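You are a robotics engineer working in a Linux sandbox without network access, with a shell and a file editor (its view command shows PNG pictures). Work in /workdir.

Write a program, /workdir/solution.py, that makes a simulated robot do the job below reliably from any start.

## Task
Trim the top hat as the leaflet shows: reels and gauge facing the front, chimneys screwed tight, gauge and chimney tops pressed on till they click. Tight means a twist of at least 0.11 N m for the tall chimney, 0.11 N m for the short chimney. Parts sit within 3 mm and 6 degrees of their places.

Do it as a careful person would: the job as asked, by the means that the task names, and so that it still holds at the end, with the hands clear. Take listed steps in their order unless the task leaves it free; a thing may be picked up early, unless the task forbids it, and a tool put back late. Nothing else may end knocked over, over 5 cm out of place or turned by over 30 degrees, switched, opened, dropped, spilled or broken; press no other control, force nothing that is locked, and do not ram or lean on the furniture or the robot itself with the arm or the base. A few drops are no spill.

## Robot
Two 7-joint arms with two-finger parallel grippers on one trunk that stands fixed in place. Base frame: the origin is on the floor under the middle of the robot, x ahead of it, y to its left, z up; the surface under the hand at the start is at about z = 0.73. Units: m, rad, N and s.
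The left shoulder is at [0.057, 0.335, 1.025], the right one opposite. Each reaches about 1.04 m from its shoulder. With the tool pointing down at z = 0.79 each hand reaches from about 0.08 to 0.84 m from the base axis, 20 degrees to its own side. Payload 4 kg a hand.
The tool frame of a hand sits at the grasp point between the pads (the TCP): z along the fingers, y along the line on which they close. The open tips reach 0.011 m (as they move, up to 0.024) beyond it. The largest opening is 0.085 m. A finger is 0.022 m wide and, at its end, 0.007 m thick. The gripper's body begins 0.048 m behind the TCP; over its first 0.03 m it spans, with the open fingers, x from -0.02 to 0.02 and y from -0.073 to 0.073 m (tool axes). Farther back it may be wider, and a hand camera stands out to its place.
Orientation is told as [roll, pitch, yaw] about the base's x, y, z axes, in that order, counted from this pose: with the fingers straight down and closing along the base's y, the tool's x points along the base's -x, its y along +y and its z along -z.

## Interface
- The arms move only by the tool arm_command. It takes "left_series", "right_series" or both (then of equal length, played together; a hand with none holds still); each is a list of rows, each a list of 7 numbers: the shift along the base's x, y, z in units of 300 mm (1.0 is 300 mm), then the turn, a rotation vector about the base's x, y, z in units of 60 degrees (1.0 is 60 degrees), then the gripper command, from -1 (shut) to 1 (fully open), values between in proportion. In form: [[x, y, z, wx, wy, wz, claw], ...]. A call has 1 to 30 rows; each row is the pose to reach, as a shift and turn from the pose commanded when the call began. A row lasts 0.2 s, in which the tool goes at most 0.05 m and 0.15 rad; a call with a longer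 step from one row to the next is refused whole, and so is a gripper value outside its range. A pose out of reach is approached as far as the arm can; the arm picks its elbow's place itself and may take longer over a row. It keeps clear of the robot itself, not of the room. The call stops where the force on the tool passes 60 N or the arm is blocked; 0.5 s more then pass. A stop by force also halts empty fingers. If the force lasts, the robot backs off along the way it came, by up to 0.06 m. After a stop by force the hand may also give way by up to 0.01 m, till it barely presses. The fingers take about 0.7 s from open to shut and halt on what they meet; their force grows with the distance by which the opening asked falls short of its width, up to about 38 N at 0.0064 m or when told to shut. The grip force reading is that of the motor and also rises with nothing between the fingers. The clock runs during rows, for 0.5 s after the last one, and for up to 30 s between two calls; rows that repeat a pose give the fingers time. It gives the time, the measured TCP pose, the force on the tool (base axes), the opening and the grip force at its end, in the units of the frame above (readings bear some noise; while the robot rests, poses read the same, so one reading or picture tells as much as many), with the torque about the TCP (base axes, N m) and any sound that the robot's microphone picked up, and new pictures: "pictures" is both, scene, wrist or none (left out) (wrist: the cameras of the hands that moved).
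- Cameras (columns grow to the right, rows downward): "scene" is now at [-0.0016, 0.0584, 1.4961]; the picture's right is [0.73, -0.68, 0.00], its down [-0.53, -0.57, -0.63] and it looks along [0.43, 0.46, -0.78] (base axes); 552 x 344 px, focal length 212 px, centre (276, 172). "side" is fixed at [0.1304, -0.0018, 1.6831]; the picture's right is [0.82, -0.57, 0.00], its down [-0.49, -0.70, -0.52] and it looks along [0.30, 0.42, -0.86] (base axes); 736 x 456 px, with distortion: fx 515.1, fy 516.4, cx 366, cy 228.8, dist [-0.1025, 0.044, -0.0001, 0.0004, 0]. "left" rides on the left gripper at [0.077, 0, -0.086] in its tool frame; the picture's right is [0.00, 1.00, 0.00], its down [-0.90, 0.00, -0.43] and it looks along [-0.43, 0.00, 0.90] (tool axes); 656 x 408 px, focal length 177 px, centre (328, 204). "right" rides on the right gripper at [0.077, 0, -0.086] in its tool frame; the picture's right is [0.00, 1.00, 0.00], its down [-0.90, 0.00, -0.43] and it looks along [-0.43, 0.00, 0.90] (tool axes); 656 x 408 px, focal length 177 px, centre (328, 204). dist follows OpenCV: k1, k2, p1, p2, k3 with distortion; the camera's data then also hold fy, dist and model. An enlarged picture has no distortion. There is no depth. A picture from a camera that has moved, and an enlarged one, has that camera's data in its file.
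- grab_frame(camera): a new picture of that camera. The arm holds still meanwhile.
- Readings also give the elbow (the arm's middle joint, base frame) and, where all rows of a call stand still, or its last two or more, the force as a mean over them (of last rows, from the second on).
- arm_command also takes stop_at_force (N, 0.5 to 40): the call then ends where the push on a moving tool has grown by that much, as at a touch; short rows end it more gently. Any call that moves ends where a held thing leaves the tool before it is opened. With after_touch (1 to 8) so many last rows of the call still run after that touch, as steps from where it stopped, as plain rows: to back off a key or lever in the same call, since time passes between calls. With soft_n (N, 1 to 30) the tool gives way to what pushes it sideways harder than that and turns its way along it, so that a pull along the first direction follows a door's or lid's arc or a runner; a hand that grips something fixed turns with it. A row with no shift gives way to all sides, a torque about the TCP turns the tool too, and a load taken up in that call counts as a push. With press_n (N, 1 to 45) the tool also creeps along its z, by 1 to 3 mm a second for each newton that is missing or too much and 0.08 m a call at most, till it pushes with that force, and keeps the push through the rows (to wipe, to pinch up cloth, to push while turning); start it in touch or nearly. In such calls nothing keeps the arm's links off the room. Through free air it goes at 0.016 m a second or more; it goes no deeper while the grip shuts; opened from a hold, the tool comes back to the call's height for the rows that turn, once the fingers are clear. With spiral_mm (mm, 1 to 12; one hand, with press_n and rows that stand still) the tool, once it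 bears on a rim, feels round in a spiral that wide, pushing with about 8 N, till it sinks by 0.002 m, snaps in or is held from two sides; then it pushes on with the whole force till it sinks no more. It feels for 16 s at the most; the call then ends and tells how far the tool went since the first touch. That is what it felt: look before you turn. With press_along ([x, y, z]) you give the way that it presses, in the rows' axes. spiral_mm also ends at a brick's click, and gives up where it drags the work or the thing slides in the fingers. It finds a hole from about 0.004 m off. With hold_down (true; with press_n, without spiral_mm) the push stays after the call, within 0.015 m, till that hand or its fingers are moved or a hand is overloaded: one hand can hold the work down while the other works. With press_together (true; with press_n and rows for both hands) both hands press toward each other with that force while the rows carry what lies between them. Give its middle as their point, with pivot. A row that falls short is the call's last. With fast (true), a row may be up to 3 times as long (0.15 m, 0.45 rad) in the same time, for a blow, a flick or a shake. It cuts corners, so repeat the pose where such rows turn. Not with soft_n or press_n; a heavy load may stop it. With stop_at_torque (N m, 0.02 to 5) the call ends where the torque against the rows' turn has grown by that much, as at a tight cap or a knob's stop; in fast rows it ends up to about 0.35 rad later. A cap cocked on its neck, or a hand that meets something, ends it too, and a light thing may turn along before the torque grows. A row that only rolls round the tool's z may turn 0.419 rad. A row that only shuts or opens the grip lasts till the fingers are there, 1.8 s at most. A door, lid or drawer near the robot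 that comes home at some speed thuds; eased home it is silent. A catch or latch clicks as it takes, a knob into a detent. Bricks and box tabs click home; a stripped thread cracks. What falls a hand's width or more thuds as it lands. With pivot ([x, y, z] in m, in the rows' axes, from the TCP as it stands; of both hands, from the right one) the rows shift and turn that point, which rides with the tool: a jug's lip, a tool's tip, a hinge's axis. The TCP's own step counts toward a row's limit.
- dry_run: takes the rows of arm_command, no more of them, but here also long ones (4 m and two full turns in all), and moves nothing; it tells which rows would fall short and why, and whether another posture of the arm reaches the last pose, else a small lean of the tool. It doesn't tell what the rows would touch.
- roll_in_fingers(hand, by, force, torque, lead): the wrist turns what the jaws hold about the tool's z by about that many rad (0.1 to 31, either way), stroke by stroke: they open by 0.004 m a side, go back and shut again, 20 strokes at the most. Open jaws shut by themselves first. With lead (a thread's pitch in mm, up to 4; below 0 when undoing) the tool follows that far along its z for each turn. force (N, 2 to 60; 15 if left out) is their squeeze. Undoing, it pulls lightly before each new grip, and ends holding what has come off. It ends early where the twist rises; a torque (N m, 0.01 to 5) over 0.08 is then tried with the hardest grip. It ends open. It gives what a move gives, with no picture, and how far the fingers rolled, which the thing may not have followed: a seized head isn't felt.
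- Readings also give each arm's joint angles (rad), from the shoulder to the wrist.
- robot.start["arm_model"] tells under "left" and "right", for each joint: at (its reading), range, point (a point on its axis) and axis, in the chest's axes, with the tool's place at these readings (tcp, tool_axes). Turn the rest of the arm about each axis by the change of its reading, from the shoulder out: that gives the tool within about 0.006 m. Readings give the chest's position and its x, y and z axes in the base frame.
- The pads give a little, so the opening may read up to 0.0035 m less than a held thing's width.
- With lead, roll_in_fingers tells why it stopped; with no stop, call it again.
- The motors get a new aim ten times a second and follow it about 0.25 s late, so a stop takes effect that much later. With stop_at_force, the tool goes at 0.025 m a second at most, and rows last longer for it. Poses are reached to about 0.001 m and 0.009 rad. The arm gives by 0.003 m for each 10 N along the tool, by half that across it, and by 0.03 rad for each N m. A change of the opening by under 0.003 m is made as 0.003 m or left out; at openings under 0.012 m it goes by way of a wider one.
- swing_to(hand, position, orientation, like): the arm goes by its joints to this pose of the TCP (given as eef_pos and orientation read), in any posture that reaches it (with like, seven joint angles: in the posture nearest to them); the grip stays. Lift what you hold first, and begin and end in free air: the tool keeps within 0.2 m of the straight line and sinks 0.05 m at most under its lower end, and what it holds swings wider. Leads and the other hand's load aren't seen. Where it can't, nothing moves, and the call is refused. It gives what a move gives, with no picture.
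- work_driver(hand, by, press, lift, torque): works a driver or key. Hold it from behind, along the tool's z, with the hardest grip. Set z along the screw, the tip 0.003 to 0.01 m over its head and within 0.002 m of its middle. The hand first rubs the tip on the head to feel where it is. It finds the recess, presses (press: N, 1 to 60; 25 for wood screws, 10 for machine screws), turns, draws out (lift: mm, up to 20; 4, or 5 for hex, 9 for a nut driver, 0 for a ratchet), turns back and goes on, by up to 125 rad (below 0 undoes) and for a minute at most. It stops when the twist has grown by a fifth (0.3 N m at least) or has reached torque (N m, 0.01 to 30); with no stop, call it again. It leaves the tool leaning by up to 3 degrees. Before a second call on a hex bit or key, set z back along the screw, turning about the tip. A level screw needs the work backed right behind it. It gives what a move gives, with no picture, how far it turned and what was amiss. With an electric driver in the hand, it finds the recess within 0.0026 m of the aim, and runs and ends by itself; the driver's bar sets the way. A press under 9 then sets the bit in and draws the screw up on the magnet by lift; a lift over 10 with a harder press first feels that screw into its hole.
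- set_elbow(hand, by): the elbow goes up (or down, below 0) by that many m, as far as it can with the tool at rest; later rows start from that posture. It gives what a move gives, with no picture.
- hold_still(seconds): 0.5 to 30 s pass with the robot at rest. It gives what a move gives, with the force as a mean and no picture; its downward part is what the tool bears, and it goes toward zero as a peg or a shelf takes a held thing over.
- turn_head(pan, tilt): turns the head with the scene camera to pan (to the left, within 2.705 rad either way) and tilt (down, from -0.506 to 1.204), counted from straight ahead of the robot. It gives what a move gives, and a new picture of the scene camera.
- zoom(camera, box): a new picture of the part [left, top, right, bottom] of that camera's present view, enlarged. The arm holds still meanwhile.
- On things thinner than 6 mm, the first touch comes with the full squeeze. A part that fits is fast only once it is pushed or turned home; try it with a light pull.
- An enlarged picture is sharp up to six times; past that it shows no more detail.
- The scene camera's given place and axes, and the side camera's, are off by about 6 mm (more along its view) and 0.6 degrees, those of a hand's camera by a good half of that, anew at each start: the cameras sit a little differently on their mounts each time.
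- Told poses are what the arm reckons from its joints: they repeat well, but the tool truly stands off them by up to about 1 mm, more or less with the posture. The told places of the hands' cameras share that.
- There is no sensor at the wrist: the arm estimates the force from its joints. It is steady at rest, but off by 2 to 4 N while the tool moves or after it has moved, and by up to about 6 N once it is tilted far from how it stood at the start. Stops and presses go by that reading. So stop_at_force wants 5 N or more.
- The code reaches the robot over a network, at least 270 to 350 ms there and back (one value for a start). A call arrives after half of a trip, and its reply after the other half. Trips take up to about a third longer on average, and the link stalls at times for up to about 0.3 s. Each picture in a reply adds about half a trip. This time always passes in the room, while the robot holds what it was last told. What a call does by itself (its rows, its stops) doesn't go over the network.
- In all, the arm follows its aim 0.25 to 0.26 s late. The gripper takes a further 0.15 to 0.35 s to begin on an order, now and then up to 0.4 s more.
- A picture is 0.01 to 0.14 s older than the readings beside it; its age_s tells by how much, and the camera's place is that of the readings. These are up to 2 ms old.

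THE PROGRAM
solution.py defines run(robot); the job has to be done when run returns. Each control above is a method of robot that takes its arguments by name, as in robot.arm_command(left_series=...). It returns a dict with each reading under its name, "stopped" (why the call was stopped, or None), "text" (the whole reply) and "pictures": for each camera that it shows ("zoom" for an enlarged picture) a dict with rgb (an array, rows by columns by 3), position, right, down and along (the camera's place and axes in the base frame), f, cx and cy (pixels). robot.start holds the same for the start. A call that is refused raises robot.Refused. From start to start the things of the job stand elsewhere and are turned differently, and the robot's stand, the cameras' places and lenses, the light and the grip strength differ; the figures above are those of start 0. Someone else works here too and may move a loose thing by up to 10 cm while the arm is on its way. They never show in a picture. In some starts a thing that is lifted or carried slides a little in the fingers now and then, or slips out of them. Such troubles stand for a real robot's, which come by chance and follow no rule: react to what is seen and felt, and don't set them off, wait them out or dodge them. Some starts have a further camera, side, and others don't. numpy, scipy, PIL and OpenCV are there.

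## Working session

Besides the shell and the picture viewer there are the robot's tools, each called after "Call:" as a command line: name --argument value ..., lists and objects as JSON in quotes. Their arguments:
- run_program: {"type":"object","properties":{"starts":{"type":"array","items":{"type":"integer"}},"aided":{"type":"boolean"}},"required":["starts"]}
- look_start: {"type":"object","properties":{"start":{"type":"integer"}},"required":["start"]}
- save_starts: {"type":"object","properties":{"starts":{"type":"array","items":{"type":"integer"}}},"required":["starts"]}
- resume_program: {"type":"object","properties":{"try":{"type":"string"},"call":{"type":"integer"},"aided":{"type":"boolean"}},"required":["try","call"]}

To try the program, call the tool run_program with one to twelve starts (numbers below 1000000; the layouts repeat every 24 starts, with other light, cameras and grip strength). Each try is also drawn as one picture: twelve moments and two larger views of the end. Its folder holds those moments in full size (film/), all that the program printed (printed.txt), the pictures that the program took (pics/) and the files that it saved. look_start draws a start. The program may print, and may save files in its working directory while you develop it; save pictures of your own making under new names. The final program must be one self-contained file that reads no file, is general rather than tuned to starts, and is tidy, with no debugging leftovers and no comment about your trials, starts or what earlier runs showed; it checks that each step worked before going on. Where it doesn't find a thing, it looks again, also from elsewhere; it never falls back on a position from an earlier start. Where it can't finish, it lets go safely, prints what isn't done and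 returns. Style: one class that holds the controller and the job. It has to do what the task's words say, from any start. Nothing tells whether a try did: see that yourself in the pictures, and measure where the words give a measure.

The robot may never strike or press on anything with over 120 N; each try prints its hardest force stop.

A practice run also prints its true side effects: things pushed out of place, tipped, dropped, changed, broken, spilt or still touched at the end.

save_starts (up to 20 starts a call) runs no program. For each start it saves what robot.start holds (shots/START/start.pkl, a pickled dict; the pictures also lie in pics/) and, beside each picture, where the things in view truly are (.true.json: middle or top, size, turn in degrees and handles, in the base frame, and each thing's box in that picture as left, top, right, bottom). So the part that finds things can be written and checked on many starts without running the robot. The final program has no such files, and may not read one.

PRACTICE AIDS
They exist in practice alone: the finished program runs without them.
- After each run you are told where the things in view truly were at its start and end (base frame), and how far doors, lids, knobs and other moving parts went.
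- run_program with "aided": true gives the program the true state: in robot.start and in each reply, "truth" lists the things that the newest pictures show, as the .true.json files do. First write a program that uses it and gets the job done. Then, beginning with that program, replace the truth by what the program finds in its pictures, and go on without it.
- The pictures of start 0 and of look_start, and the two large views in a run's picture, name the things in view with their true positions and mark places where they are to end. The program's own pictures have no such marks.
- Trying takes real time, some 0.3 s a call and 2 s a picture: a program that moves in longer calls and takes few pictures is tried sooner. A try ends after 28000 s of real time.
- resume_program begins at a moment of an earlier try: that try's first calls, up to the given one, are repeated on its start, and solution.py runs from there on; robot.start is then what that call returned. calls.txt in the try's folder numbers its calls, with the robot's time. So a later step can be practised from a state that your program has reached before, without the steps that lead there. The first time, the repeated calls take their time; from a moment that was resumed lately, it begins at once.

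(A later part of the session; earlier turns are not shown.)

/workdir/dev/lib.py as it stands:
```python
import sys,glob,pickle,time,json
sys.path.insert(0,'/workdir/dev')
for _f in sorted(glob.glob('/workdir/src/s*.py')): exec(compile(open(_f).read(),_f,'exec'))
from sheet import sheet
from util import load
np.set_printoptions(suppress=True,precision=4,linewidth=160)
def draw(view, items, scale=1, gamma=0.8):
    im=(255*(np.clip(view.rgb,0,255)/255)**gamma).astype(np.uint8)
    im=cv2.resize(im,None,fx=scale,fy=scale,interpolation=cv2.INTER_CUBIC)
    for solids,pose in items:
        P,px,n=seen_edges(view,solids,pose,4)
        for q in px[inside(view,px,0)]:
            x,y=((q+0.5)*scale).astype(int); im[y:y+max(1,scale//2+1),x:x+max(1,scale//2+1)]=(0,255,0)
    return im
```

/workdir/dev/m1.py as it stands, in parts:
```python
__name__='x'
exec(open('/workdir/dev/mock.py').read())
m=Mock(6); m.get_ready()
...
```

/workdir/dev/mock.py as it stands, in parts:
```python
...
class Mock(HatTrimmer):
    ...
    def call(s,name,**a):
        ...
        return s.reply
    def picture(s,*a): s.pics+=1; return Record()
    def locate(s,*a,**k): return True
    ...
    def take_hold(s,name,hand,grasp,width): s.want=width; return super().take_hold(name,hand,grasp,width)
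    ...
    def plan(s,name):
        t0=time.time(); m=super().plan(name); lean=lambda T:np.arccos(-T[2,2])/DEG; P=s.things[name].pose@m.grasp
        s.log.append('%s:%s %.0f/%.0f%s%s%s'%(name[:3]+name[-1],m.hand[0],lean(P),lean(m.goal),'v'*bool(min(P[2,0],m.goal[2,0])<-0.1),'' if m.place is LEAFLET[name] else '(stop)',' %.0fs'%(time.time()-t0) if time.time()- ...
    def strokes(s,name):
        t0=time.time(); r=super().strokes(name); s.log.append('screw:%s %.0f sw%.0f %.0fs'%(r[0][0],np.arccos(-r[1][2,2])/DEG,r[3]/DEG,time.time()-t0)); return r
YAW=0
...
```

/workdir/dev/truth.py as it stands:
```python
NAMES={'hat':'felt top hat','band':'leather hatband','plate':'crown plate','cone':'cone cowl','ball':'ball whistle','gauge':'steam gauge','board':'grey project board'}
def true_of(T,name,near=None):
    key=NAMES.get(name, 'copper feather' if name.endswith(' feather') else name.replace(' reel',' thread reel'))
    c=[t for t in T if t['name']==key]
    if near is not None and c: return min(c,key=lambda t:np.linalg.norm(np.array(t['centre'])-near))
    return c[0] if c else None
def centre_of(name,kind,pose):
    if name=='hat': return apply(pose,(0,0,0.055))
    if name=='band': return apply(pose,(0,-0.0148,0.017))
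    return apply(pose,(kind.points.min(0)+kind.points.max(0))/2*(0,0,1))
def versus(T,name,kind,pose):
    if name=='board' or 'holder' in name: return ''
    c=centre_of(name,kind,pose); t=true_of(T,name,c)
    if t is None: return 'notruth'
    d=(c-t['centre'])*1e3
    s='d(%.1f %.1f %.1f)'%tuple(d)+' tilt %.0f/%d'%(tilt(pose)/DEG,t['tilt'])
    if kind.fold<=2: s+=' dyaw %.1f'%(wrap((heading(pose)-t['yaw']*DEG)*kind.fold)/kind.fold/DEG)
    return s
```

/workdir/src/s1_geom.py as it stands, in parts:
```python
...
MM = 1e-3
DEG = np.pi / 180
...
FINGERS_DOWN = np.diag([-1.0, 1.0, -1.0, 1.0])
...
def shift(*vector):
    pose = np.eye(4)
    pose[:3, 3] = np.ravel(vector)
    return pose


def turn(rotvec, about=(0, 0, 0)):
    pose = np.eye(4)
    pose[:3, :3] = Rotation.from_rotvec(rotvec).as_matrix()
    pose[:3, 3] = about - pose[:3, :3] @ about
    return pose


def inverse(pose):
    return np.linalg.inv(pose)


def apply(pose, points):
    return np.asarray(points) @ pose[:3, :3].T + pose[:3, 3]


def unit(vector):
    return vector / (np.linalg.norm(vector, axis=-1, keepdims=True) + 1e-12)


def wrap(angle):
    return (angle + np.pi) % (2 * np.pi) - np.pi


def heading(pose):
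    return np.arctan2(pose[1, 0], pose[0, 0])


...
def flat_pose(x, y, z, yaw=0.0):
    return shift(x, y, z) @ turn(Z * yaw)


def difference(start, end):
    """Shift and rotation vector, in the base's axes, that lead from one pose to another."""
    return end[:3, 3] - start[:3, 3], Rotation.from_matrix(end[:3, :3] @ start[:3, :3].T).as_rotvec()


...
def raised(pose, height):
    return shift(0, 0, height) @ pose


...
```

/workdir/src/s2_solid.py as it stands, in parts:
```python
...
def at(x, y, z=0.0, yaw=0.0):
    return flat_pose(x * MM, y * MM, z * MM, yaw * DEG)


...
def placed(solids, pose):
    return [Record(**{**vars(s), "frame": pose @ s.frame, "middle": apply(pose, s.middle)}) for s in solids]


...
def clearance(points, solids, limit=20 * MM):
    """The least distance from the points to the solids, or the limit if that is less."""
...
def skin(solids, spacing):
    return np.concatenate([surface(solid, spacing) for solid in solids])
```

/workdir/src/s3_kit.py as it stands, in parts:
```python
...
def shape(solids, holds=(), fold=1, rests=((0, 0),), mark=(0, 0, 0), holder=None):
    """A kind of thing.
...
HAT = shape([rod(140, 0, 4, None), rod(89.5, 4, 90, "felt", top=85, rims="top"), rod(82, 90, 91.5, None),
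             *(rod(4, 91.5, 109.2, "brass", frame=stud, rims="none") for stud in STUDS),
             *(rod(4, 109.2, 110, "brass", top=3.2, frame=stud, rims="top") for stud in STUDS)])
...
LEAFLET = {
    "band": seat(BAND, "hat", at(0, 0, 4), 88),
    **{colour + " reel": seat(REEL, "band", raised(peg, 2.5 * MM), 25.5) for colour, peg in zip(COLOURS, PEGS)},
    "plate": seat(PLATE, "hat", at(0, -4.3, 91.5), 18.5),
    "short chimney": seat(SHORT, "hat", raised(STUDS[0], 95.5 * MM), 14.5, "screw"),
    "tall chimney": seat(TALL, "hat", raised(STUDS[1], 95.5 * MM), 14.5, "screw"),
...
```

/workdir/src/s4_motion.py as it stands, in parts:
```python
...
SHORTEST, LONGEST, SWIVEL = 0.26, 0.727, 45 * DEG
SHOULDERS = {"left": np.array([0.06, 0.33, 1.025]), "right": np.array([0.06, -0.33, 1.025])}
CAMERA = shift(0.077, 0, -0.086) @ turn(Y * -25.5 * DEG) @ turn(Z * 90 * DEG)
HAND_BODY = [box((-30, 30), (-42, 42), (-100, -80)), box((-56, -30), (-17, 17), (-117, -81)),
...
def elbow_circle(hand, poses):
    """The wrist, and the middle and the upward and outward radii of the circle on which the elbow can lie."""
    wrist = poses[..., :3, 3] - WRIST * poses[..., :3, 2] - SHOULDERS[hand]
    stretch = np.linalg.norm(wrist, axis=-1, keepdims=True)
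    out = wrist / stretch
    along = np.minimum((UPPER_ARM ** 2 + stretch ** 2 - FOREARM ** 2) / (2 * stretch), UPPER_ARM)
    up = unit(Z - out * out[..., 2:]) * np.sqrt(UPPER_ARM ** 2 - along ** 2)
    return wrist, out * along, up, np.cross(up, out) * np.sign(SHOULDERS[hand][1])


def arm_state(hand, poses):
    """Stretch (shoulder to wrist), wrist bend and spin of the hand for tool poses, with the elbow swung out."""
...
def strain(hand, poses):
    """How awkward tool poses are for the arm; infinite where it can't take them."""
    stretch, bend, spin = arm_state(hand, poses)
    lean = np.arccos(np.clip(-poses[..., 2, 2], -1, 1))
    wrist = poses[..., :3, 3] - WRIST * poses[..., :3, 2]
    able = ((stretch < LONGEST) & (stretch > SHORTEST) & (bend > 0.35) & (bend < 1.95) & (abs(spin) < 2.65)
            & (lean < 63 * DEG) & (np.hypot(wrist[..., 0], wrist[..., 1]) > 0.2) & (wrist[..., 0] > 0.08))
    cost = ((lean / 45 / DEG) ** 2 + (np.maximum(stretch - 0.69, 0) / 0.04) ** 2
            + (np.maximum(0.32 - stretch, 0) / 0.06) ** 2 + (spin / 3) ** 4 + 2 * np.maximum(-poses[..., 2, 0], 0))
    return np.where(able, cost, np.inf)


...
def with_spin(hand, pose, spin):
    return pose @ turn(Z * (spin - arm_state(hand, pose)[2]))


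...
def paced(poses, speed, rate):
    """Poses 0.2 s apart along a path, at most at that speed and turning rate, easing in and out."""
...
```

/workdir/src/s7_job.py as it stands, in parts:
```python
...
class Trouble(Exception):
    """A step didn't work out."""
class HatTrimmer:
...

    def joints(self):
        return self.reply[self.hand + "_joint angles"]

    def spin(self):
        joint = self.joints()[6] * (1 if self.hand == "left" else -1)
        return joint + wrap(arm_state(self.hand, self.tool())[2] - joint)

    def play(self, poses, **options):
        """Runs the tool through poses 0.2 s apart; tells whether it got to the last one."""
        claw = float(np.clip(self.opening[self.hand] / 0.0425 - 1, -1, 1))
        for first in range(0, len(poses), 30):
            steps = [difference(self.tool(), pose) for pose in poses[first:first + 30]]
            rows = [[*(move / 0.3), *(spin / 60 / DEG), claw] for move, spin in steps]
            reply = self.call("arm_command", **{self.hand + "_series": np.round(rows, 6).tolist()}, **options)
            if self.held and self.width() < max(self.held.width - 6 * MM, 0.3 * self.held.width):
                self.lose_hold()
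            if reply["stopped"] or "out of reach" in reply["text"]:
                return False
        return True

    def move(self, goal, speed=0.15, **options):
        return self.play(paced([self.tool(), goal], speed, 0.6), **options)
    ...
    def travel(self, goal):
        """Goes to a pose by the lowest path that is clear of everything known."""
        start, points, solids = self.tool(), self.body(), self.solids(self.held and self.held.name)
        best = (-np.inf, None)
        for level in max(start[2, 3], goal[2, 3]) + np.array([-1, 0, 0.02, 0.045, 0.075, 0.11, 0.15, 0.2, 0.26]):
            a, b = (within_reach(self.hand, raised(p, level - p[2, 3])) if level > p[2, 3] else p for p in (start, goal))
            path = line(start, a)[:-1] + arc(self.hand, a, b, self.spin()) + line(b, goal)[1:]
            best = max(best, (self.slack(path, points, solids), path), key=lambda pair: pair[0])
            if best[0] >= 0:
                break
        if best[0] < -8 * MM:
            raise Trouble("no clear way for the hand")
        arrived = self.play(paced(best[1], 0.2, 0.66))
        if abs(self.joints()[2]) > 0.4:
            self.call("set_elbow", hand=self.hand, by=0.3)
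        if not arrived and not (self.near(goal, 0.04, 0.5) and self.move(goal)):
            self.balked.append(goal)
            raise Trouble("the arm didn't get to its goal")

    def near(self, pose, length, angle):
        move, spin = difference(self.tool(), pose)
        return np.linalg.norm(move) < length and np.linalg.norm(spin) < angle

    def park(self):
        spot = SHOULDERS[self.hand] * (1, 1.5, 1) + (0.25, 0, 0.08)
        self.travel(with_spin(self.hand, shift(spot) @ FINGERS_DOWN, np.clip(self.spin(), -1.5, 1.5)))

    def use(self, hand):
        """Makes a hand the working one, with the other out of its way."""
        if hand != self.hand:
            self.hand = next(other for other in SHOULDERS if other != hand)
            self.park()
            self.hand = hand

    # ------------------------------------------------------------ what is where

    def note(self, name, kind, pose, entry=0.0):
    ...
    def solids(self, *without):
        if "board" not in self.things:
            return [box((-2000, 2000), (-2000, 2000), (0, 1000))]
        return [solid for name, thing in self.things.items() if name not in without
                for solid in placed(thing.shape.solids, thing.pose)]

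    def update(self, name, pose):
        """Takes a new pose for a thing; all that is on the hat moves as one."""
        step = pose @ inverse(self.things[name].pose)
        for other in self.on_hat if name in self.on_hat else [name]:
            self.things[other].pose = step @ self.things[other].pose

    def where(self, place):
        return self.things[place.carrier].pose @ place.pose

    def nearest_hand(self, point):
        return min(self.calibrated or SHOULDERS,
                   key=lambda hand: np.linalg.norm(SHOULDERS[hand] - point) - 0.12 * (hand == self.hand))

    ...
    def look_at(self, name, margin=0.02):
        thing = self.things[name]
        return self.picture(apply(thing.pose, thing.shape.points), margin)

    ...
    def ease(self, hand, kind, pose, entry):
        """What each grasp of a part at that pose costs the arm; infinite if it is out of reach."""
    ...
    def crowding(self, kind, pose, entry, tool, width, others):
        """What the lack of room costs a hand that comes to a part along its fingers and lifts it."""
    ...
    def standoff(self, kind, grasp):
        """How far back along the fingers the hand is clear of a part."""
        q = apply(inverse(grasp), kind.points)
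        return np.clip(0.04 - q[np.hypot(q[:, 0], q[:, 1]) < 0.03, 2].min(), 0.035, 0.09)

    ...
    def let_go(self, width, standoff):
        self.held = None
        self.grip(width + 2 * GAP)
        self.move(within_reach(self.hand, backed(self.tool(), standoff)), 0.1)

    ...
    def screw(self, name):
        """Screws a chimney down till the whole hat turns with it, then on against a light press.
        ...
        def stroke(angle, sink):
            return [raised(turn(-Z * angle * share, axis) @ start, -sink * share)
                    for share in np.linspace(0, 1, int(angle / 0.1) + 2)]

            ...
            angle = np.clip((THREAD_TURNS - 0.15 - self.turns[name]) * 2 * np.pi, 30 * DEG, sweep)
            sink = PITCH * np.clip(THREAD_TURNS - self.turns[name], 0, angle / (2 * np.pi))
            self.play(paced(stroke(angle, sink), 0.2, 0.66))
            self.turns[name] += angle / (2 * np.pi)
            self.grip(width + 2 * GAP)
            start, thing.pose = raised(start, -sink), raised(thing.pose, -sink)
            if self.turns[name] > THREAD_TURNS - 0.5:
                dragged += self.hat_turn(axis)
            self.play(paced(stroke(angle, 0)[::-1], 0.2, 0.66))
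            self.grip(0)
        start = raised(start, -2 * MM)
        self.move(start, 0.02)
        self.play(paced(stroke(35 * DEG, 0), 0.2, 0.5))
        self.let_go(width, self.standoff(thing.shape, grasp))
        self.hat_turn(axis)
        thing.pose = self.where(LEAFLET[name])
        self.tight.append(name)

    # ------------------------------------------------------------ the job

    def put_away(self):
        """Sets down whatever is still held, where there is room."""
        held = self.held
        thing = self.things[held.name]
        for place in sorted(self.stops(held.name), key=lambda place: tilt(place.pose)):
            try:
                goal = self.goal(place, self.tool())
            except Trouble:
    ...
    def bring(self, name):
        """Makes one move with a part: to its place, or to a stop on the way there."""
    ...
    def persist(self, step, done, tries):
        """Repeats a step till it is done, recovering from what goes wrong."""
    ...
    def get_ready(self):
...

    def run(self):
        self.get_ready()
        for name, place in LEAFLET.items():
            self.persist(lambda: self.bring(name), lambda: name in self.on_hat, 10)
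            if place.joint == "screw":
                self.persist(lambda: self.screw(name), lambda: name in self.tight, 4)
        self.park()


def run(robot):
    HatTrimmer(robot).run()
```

```bash
cd /workdir; python - <<'E'
p='/workdir/src/s4_motion.py'; s=open(p).read()
s=s.replace("(abs(spin) < 2.65)","(abs(spin) < 2.55)").replace("(bend > 0.35)","(bend > 0.45)")
s=s.replace("* np.sign(SHOULDERS[hand][1])","* SIDES[hand]").replace("CAMERA = shift(0.077",'SIDES = {"left": 1, "right": -1}\nCAMERA = shift(0.077')
open(p,'w').write(s)
p='/workdir/src/s7_job.py'; s=open(p).read()
s=s.replace('''    def joints(self):
        return self.reply[self.hand + "_joint angles"]

    def spin(self):
        joint = self.joints()[6] * (1 if self.hand == "left" else -1)
        return joint + wrap(arm_state(self.hand, self.tool())[2] - joint)
''','''    def spin(self):
        joint = self.reply[self.hand + "_joint angles"][6] * SIDES[self.hand]
        return joint + wrap(arm_state(self.hand, self.tool())[2] - joint)

    def swivel(self):
        """How far the elbow is swung outward from its highest place."""
        _, middle, up, aside = elbow_circle(self.hand, self.tool())
        elbow = self.reply[self.hand + "_elbow"] - SHOULDERS[self.hand] - middle
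        return np.arctan2(elbow @ aside, elbow @ up)

    def mind_elbow(self, roll=0.0):
        """Keeps the elbow swung out, which keeps the wrist bent; rolling the hand will drag it along."""
        drift, swivel = 0.25 * roll * SIDES[self.hand], self.swivel()
        up = elbow_circle(self.hand, self.tool())[2]
        if swivel > 0 and up[2] > 0.1 and not 18 * DEG < swivel + drift < 85 * DEG:
            wanted = np.clip(SWIVEL - 0.6 * drift, 20 * DEG, 85 * DEG)
            self.call("set_elbow", hand=self.hand, by=round(up[2] * (np.cos(wanted) - np.cos(swivel)), 4))
''')
s=s.replace('''        arrived = self.play(paced(best[1], 0.2, 0.66))
        if abs(self.joints()[2]) > 0.4:
            self.call("set_elbow", hand=self.hand, by=0.3)
''','''        self.mind_elbow(arm_state(self.hand, goal)[2] - self.spin())
        arrived = self.play(paced(best[1], 0.2, 0.66))
        self.mind_elbow()
''')
s=s.replace('''        self.travel(with_spin(self.hand, shift(spot) @ FINGERS_DOWN, np.clip(self.spin(), -1.5, 1.5)))
''','''        pose = with_spin(self.hand, shift(spot) @ FINGERS_DOWN, np.clip(self.spin(), -1.5, 1.5))
        if not self.near(pose, 0.02, 0.2):
            self.travel(pose)
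        if self.swivel() < 3 * DEG:
            self.call("set_elbow", hand=self.hand, by=0.3)
            self.move(self.tool() @ turn(Z * 0.9 * SIDES[self.hand]))
            self.mind_elbow()
''')
s=s.replace('''            self.park()
            self.hand = hand
''','''            self.park()
            self.hand = hand
        if self.swivel() < 3 * DEG:
            self.park()
''')
s=s.replace('''            self.play(paced(stroke(angle, 0)[::-1], 0.2, 0.66))
''','''            self.play(paced(stroke(angle, 0)[::-1], 0.2, 0.66))
            self.mind_elbow(angle / 2)
''')
s=s.replace('''    # ------------------------------------------------------------ the job
''','''    def working_pose(self):
        """The hat's pose nearest to its home at which the places that are still empty are in reach."""
        hat, loose = self.things["hat"].pose, self.solids("board", *self.on_hat)
        places = [place for name, place in LEAFLET.items() if name not in self.on_hat]
        way = unit((SHOULDERS[self.nearest_hand(hat[:3, 3])] - hat[:3, 3]) * (1, 1, 0))
        brim = skin(HAT.solids[:1], 0.01)

        def burden(length, yaw):
            pose = shift(way * length) @ self.home @ at(0, 0, 0, yaw)
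            step, others = pose @ inverse(hat), self.solids(*self.on_hat)
            others += placed([solid for name in self.on_hat for solid in
                              placed(self.things[name].shape.solids, self.things[name].pose)], step)
            if length and clearance(apply(pose, brim), loose) < 5 * MM:
                return np.inf, pose
            worst = max(self.easiest(place.shape, step @ self.where(place), place.entry, others) for place in places)
            return worst + 40 * length + yaw / 12, pose

        return min(itertools.starmap(burden, itertools.product((0, 0.02, 0.04), (0, 12, 24))), key=lambda pair: pair[0])[1]

    def easiest(self, kind, pose, entry, others):
        """The least that it costs to hold a part at a pose."""
        cost = np.min([self.ease(hand, kind, pose, entry) for hand in self.calibrated], 0)
        least = np.inf
        for k, twin in zip(*np.unravel_index(np.argsort(cost, None), cost.shape)):
            if cost[k, twin] >= least:
                break
            tool = pose @ kind.grasps[k, twin]
            least = min(least, cost[k, twin] + self.crowding(kind, pose, entry, tool, kind.widths[k], others))
        return least

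    def hat_is_at(self, pose):
        move, spin = difference(self.things["hat"].pose, pose)
        return np.linalg.norm(move) < 0.01 and np.linalg.norm(spin) < 4 * DEG

    def slide_hat(self, pose, name):
        """Slides the hat to a pose by one of the parts that are fast on it."""
        if self.hat_is_at(pose):
            return
        thing, others = self.things[name], self.solids(name)
        kind, step = thing.shape, pose @ inverse(self.things["hat"].pose)
        cost = np.array([self.ease(hand, kind, thing.pose, 0) + self.ease(hand, kind, step @ thing.pose, 0)
                         for hand in self.calibrated])
        for hand, k, twin in zip(*np.unravel_index(np.argsort(cost, None), cost.shape)):
            grasp, width = kind.grasps[k, twin], kind.widths[k]
            if np.isinf(cost[hand, k, twin]):
                raise Trouble("no way to slide the hat")
            if self.crowding(kind, thing.pose, 0, thing.pose @ grasp, width, others) < 0.5:
                break
        if self.take_hold(name, self.calibrated[hand], grasp, width):
            start = self.tool()
            self.move(raised(step @ start, 1 * MM), 0.04, stop_at_force=15)
            self.update(name, flat_pose(*(self.tool() @ inverse(start) @ thing.pose)[:2, 3], thing.pose[2, 3],
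                                        heading(self.tool() @ inverse(start) @ thing.pose)))
            self.let_go(width, self.standoff(kind, grasp))
            self.locate("plate", self.look_at("plate", 0.03), 0.012, 12 * DEG)

    # ------------------------------------------------------------ the job
''')
a=s.index("    def run(self):"); b=s.index("def run(robot)")
s=s[:a]+'''    def run(self):
        self.get_ready()
        for name, place in LEAFLET.items():
            self.persist(lambda: self.bring(name), lambda: name in self.on_hat, 10)
            if name == "plate":
                self.home = self.things["hat"].pose
            if place.joint == "screw":
                self.persist(lambda: self.screw(name), lambda: name in self.tight, 4)
            if name == "ball":
                pose = self.working_pose()
                self.persist(lambda: self.slide_hat(pose, "plate"), lambda: self.hat_is_at(pose), 3)
        self.persist(lambda: self.slide_hat(self.home, "short chimney"), lambda: self.hat_is_at(self.home), 3)
        self.park()


'''+s[b:]
open(p,'w').write(s)
p='/workdir/dev/mock.py'; s=open(p).read()
s=s.replace("    def picture(s,*a)","    def swivel(s): return SWIVEL\n    def working_pose(s):\n        t0=time.time(); p=super().working_pose(); d,w=difference(s.home,p); s.log.append('hat %.0f %.0f %.0fs'%(np.linalg.norm(d)*1e3,w[2]/DEG,time.time()-t0)); return p\n    def picture(s,*a)").replace("np.arccos(-T[2,2])","np.arccos(min(1,-T[2,2]))").replace("np.arccos(-r[1][2,2])","np.arccos(min(1,-r[1][2,2]))")
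open(p,'w').write(s)
E
export OMP_NUM_THREADS=1; (timeout 550 python dev/mock.py 0 1 2 3 4 5 2>&1 | uniq -c | cut -c1-700) > /tmp/a & (timeout 550 python dev/mock.py 6 7 8 9 10 11 2>&1 | uniq -c| cut -c1-700) >/tmp/b; wait; cat /tmp/a /tmp/b
```

```text
      1 0 cpu 11 sim 543 pics 79 !reach[0.492 1.589 3.126], !reach[ 0.486  1.566 -3.065], !reach[ 0.479  1.543 -2.973], band:l 0/0, redl:l 15/15, yell:l 15/15, grel:l 0/0, blul:l 0/0, purl:l 0/0, plae:l 0/0, shoy:l 0/0, screw:l 0 sw210 0s, taly:l 0/0, screw:l 0 sw210 0s, cone:l 0/0, ball:l 0/0, hat 0 0 2s, gaue:l 0/0, rigr:l 0/0, lefr:l 40/40
      1 1 cpu 14 sim 566 pics 81 !reach[0.53  1.598 2.992], !reach[0.522 1.574 3.102], !reach[ 0.513  1.551 -3.071], !reach[ 0.504  1.528 -2.962], band:l 0/0, redl:l 15/15, yell:l 15/15, grel:l 0/0, blul:l 15/15(stop) 3s, blul:l 0/0, purl:l 0/0, plae:l 0/0, shoy:l 31/60v, screw:l 0 sw210 0s, taly:l 0/0, screw:l 0 sw210 0s, cone:l 0/0, ball:l 0/0, hat 0 0 2s, gaue:l 0/0, rigr:l 0/0, lefr:l 40/40
      1 2 cpu 9 sim 622 pics 91 band:l 20/20, redl:l 0/0, yell:l 0/0, grel:l 0/0, blul:l 0/0, purl:l 0/0, plae:l 10/10, shoy:l 15/15, screw:l 15 sw135 0s, taly:l 15/15, screw:l 15 sw90 0s, cone:l 15/15, ball:l 15/15, hat 0 12 1s, gaue:l 15/15, rigr:r 20/20, lefr:r 0/0(stop), lefr:l 40/40
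     10 trying again: no way to bring the band to its place
      1 3 cpu 4 sim 57 pics 14 !reach[ 0.518  1.42  -3.022], !reach[ 0.518  1.403 -3.095], !reach[0.519 1.387 3.115], !reach[0.521 1.372 3.041], !reach[0.524 1.358 2.965], FAIL no way to bring the band to its place
      1 4 cpu 9 sim 638 pics 91 band:l 40/40, redl:l 30/30, yell:l 0/0, grel:l 0/0, blul:l 0/0, purl:l 0/0, plae:l 10/10, shoy:l 15/15, screw:l 30 sw105 0s, taly:l 30/30, screw:l 30 sw90 0s, cone:l 30/30, ball:l 15/15, hat 0 24 1s, gaue:l 30/30, rigr:r 30/30, lefr:r 0/0(stop), lefr:l 40/40
      1 5 cpu 10 sim 642 pics 91 band:l 30/30, redl:l 15/15, yell:l 0/0, grel:l 0/0, blul:l 0/0, purl:l 0/0, plae:r 20/20, shoy:r 15/15, screw:l 15 sw105 0s, taly:l 15/15, screw:l 30 sw105 0s, cone:l 15/15, ball:l 15/15, hat 0 24 1s, gaue:l 30/30, rigr:r 20/20, lefr:r 0/0(stop), lefr:l 40/40
      1 6 cpu 10 sim 540 pics 79 !reach[ 0.574  1.692 -3.064], !reach[ 0.561  1.656 -2.977], band:l 0/0, redl:l 0/0, yell:l 15/15, grel:l 0/0, blul:l 0/0, purl:l 0/0, plae:l 0/0, shoy:l 0/0, screw:l 0 sw210 0s, taly:l 0/0, screw:l 0 sw210 0s, cone:l 17/45v, ball:l 15/15, hat 0 0 2s, gaue:l 0/0, rigr:l 0/0, lefr:l 40/40
      1 7 cpu 14 sim 571 pics 81 !reach[0.539 1.623 2.979], !reach[0.528 1.599 3.087], !reach[ 0.517  1.575 -3.087], !reach[ 0.507  1.553 -2.979], band:l 0/0, redl:l 15/15, yell:l 15/15, grel:l 15/15, blul:l 15/15(stop) 3s, blul:l 0/0, purl:l 0/0, plae:l 0/0, shoy:l 0/0, screw:l 0 sw210 0s, taly:l 0/0, screw:l 0 sw210 0s, cone:l 30/30, ball:l 0/0, hat 0 0 2s, gaue:l 0/0, rigr:l 0/0, lefr:l 40/40
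      1 8 cpu 12 sim 663 pics 95 band:l 20/20(stop), band:l 10/10, redl:l 15/15, yell:l 0/0, grel:l 0/0, blul:l 0/0, purl:l 0/0, plae:l 10/10, shoy:l 1/1(stop) 2s, shoy:l 31/60v, screw:l 15 sw105 0s, taly:l 15/15, screw:l 30 sw105 0s, cone:l 15/15, ball:l 15/15, hat 0 12 1s, gaue:l 30/30, rigr:r 10/10, lefr:r 0/0(stop), lefr:l 40/40
     10 trying again: no way to bring the cone to its place
      1 9 cpu 28 sim 433 pics 59 !reach[0.4   1.446 3.035], !reach[ 0.401  1.436 -3.129], !reach[ 0.402  1.426 -3.01 ], band:l 0/0, redl:l 15/15, yell:l 15/15, grel:l 0/0, blul:l 0/0, purl:l 0/0, plae:l 0/0, shoy:l 0/0, screw:l 0 sw210 0s, taly:l 0/0, screw:l 0 sw210 0s, FAIL no way to bring the cone to its place
      1 10 cpu 10 sim 682 pics 93 !reach[ 0.499  1.462 -2.973], !reach[ 0.495  1.473 -3.13 ], !reach[0.492 1.484 2.992], band:l 40/40(stop), band:l 40/40, redl:l 15/15, yell:l 0/0, grel:l 0/0, blul:l 0/0, purl:l 0/0, plae:r 20/20, shoy:r 15/15, screw:r 15 sw105 0s, taly:r 30/30, screw:r 30 sw75 0s, cone:r 30/30, ball:r 15/15, hat 0 24 1s, gaue:l 30/30, rigr:r 20/20, lefr:r 0/0(stop), lefr:l 40/40
     10 trying again: no way to bring the gauge to its place
      1 11 cpu 15 sim 489 pics 67 !reach[0.563 1.534 3.128], !reach[ 0.551  1.512 -3.049], band:l 0/0, redl:l 15/15, yell:l 15/15, grel:l 15/15, blul:l 15/15, purl:l 0/0, plae:l 0/0, shoy:l 34/60v, screw:l 0 sw210 0s, taly:l 0/0, screw:l 0 sw210 0s, cone:l 0/0, ball:l 0/0, hat 0 0 2s, FAIL no way to bring the gauge to its place
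```

```bash
cd /workdir; ls; ls src dev runs | head -100; wc -l src/*.py
```

```text
dev
pics
runs
shots
solution.py
src
start0
dev:
a.png
b.png
bundle.py
devbase.py
e1.py
e2.py
e3.py
h1.py
h2.py
lib.py
lib0.py
m1.py
mock.py
p1_geom.py
p2_solid.py
p3_motion.py
p4_see.py
p6.pkl
sheet.py
t1.py
t2.py
t3.py
t4.py
t5.py
t6.py
t7.py
t8.py
t9.py
tcommon.py
truth.py
util.py
viz.py
x1.py

runs:
002_start0
003_start0
004_start1
004_start4
005_start0
006_start0
007_start1
007_start11
007_start3
007_start4
007_start6
007_start8
008_start6
009_start6
010_start4
011_start4
012_start4
013_start4
014_start6
015_start6
016_start6
017_start6
018_start6

src:
s1_geom.py
s2_solid.py
s3_kit.py
s4_motion.py
s5_see.py
s6_find.py
s7_job.py
   89 src/s1_geom.py
  179 src/s2_solid.py
  103 src/s3_kit.py
  122 src/s4_motion.py
  160 src/s5_see.py
  134 src/s6_find.py
  771 src/s7_job.py
 1558 total
```

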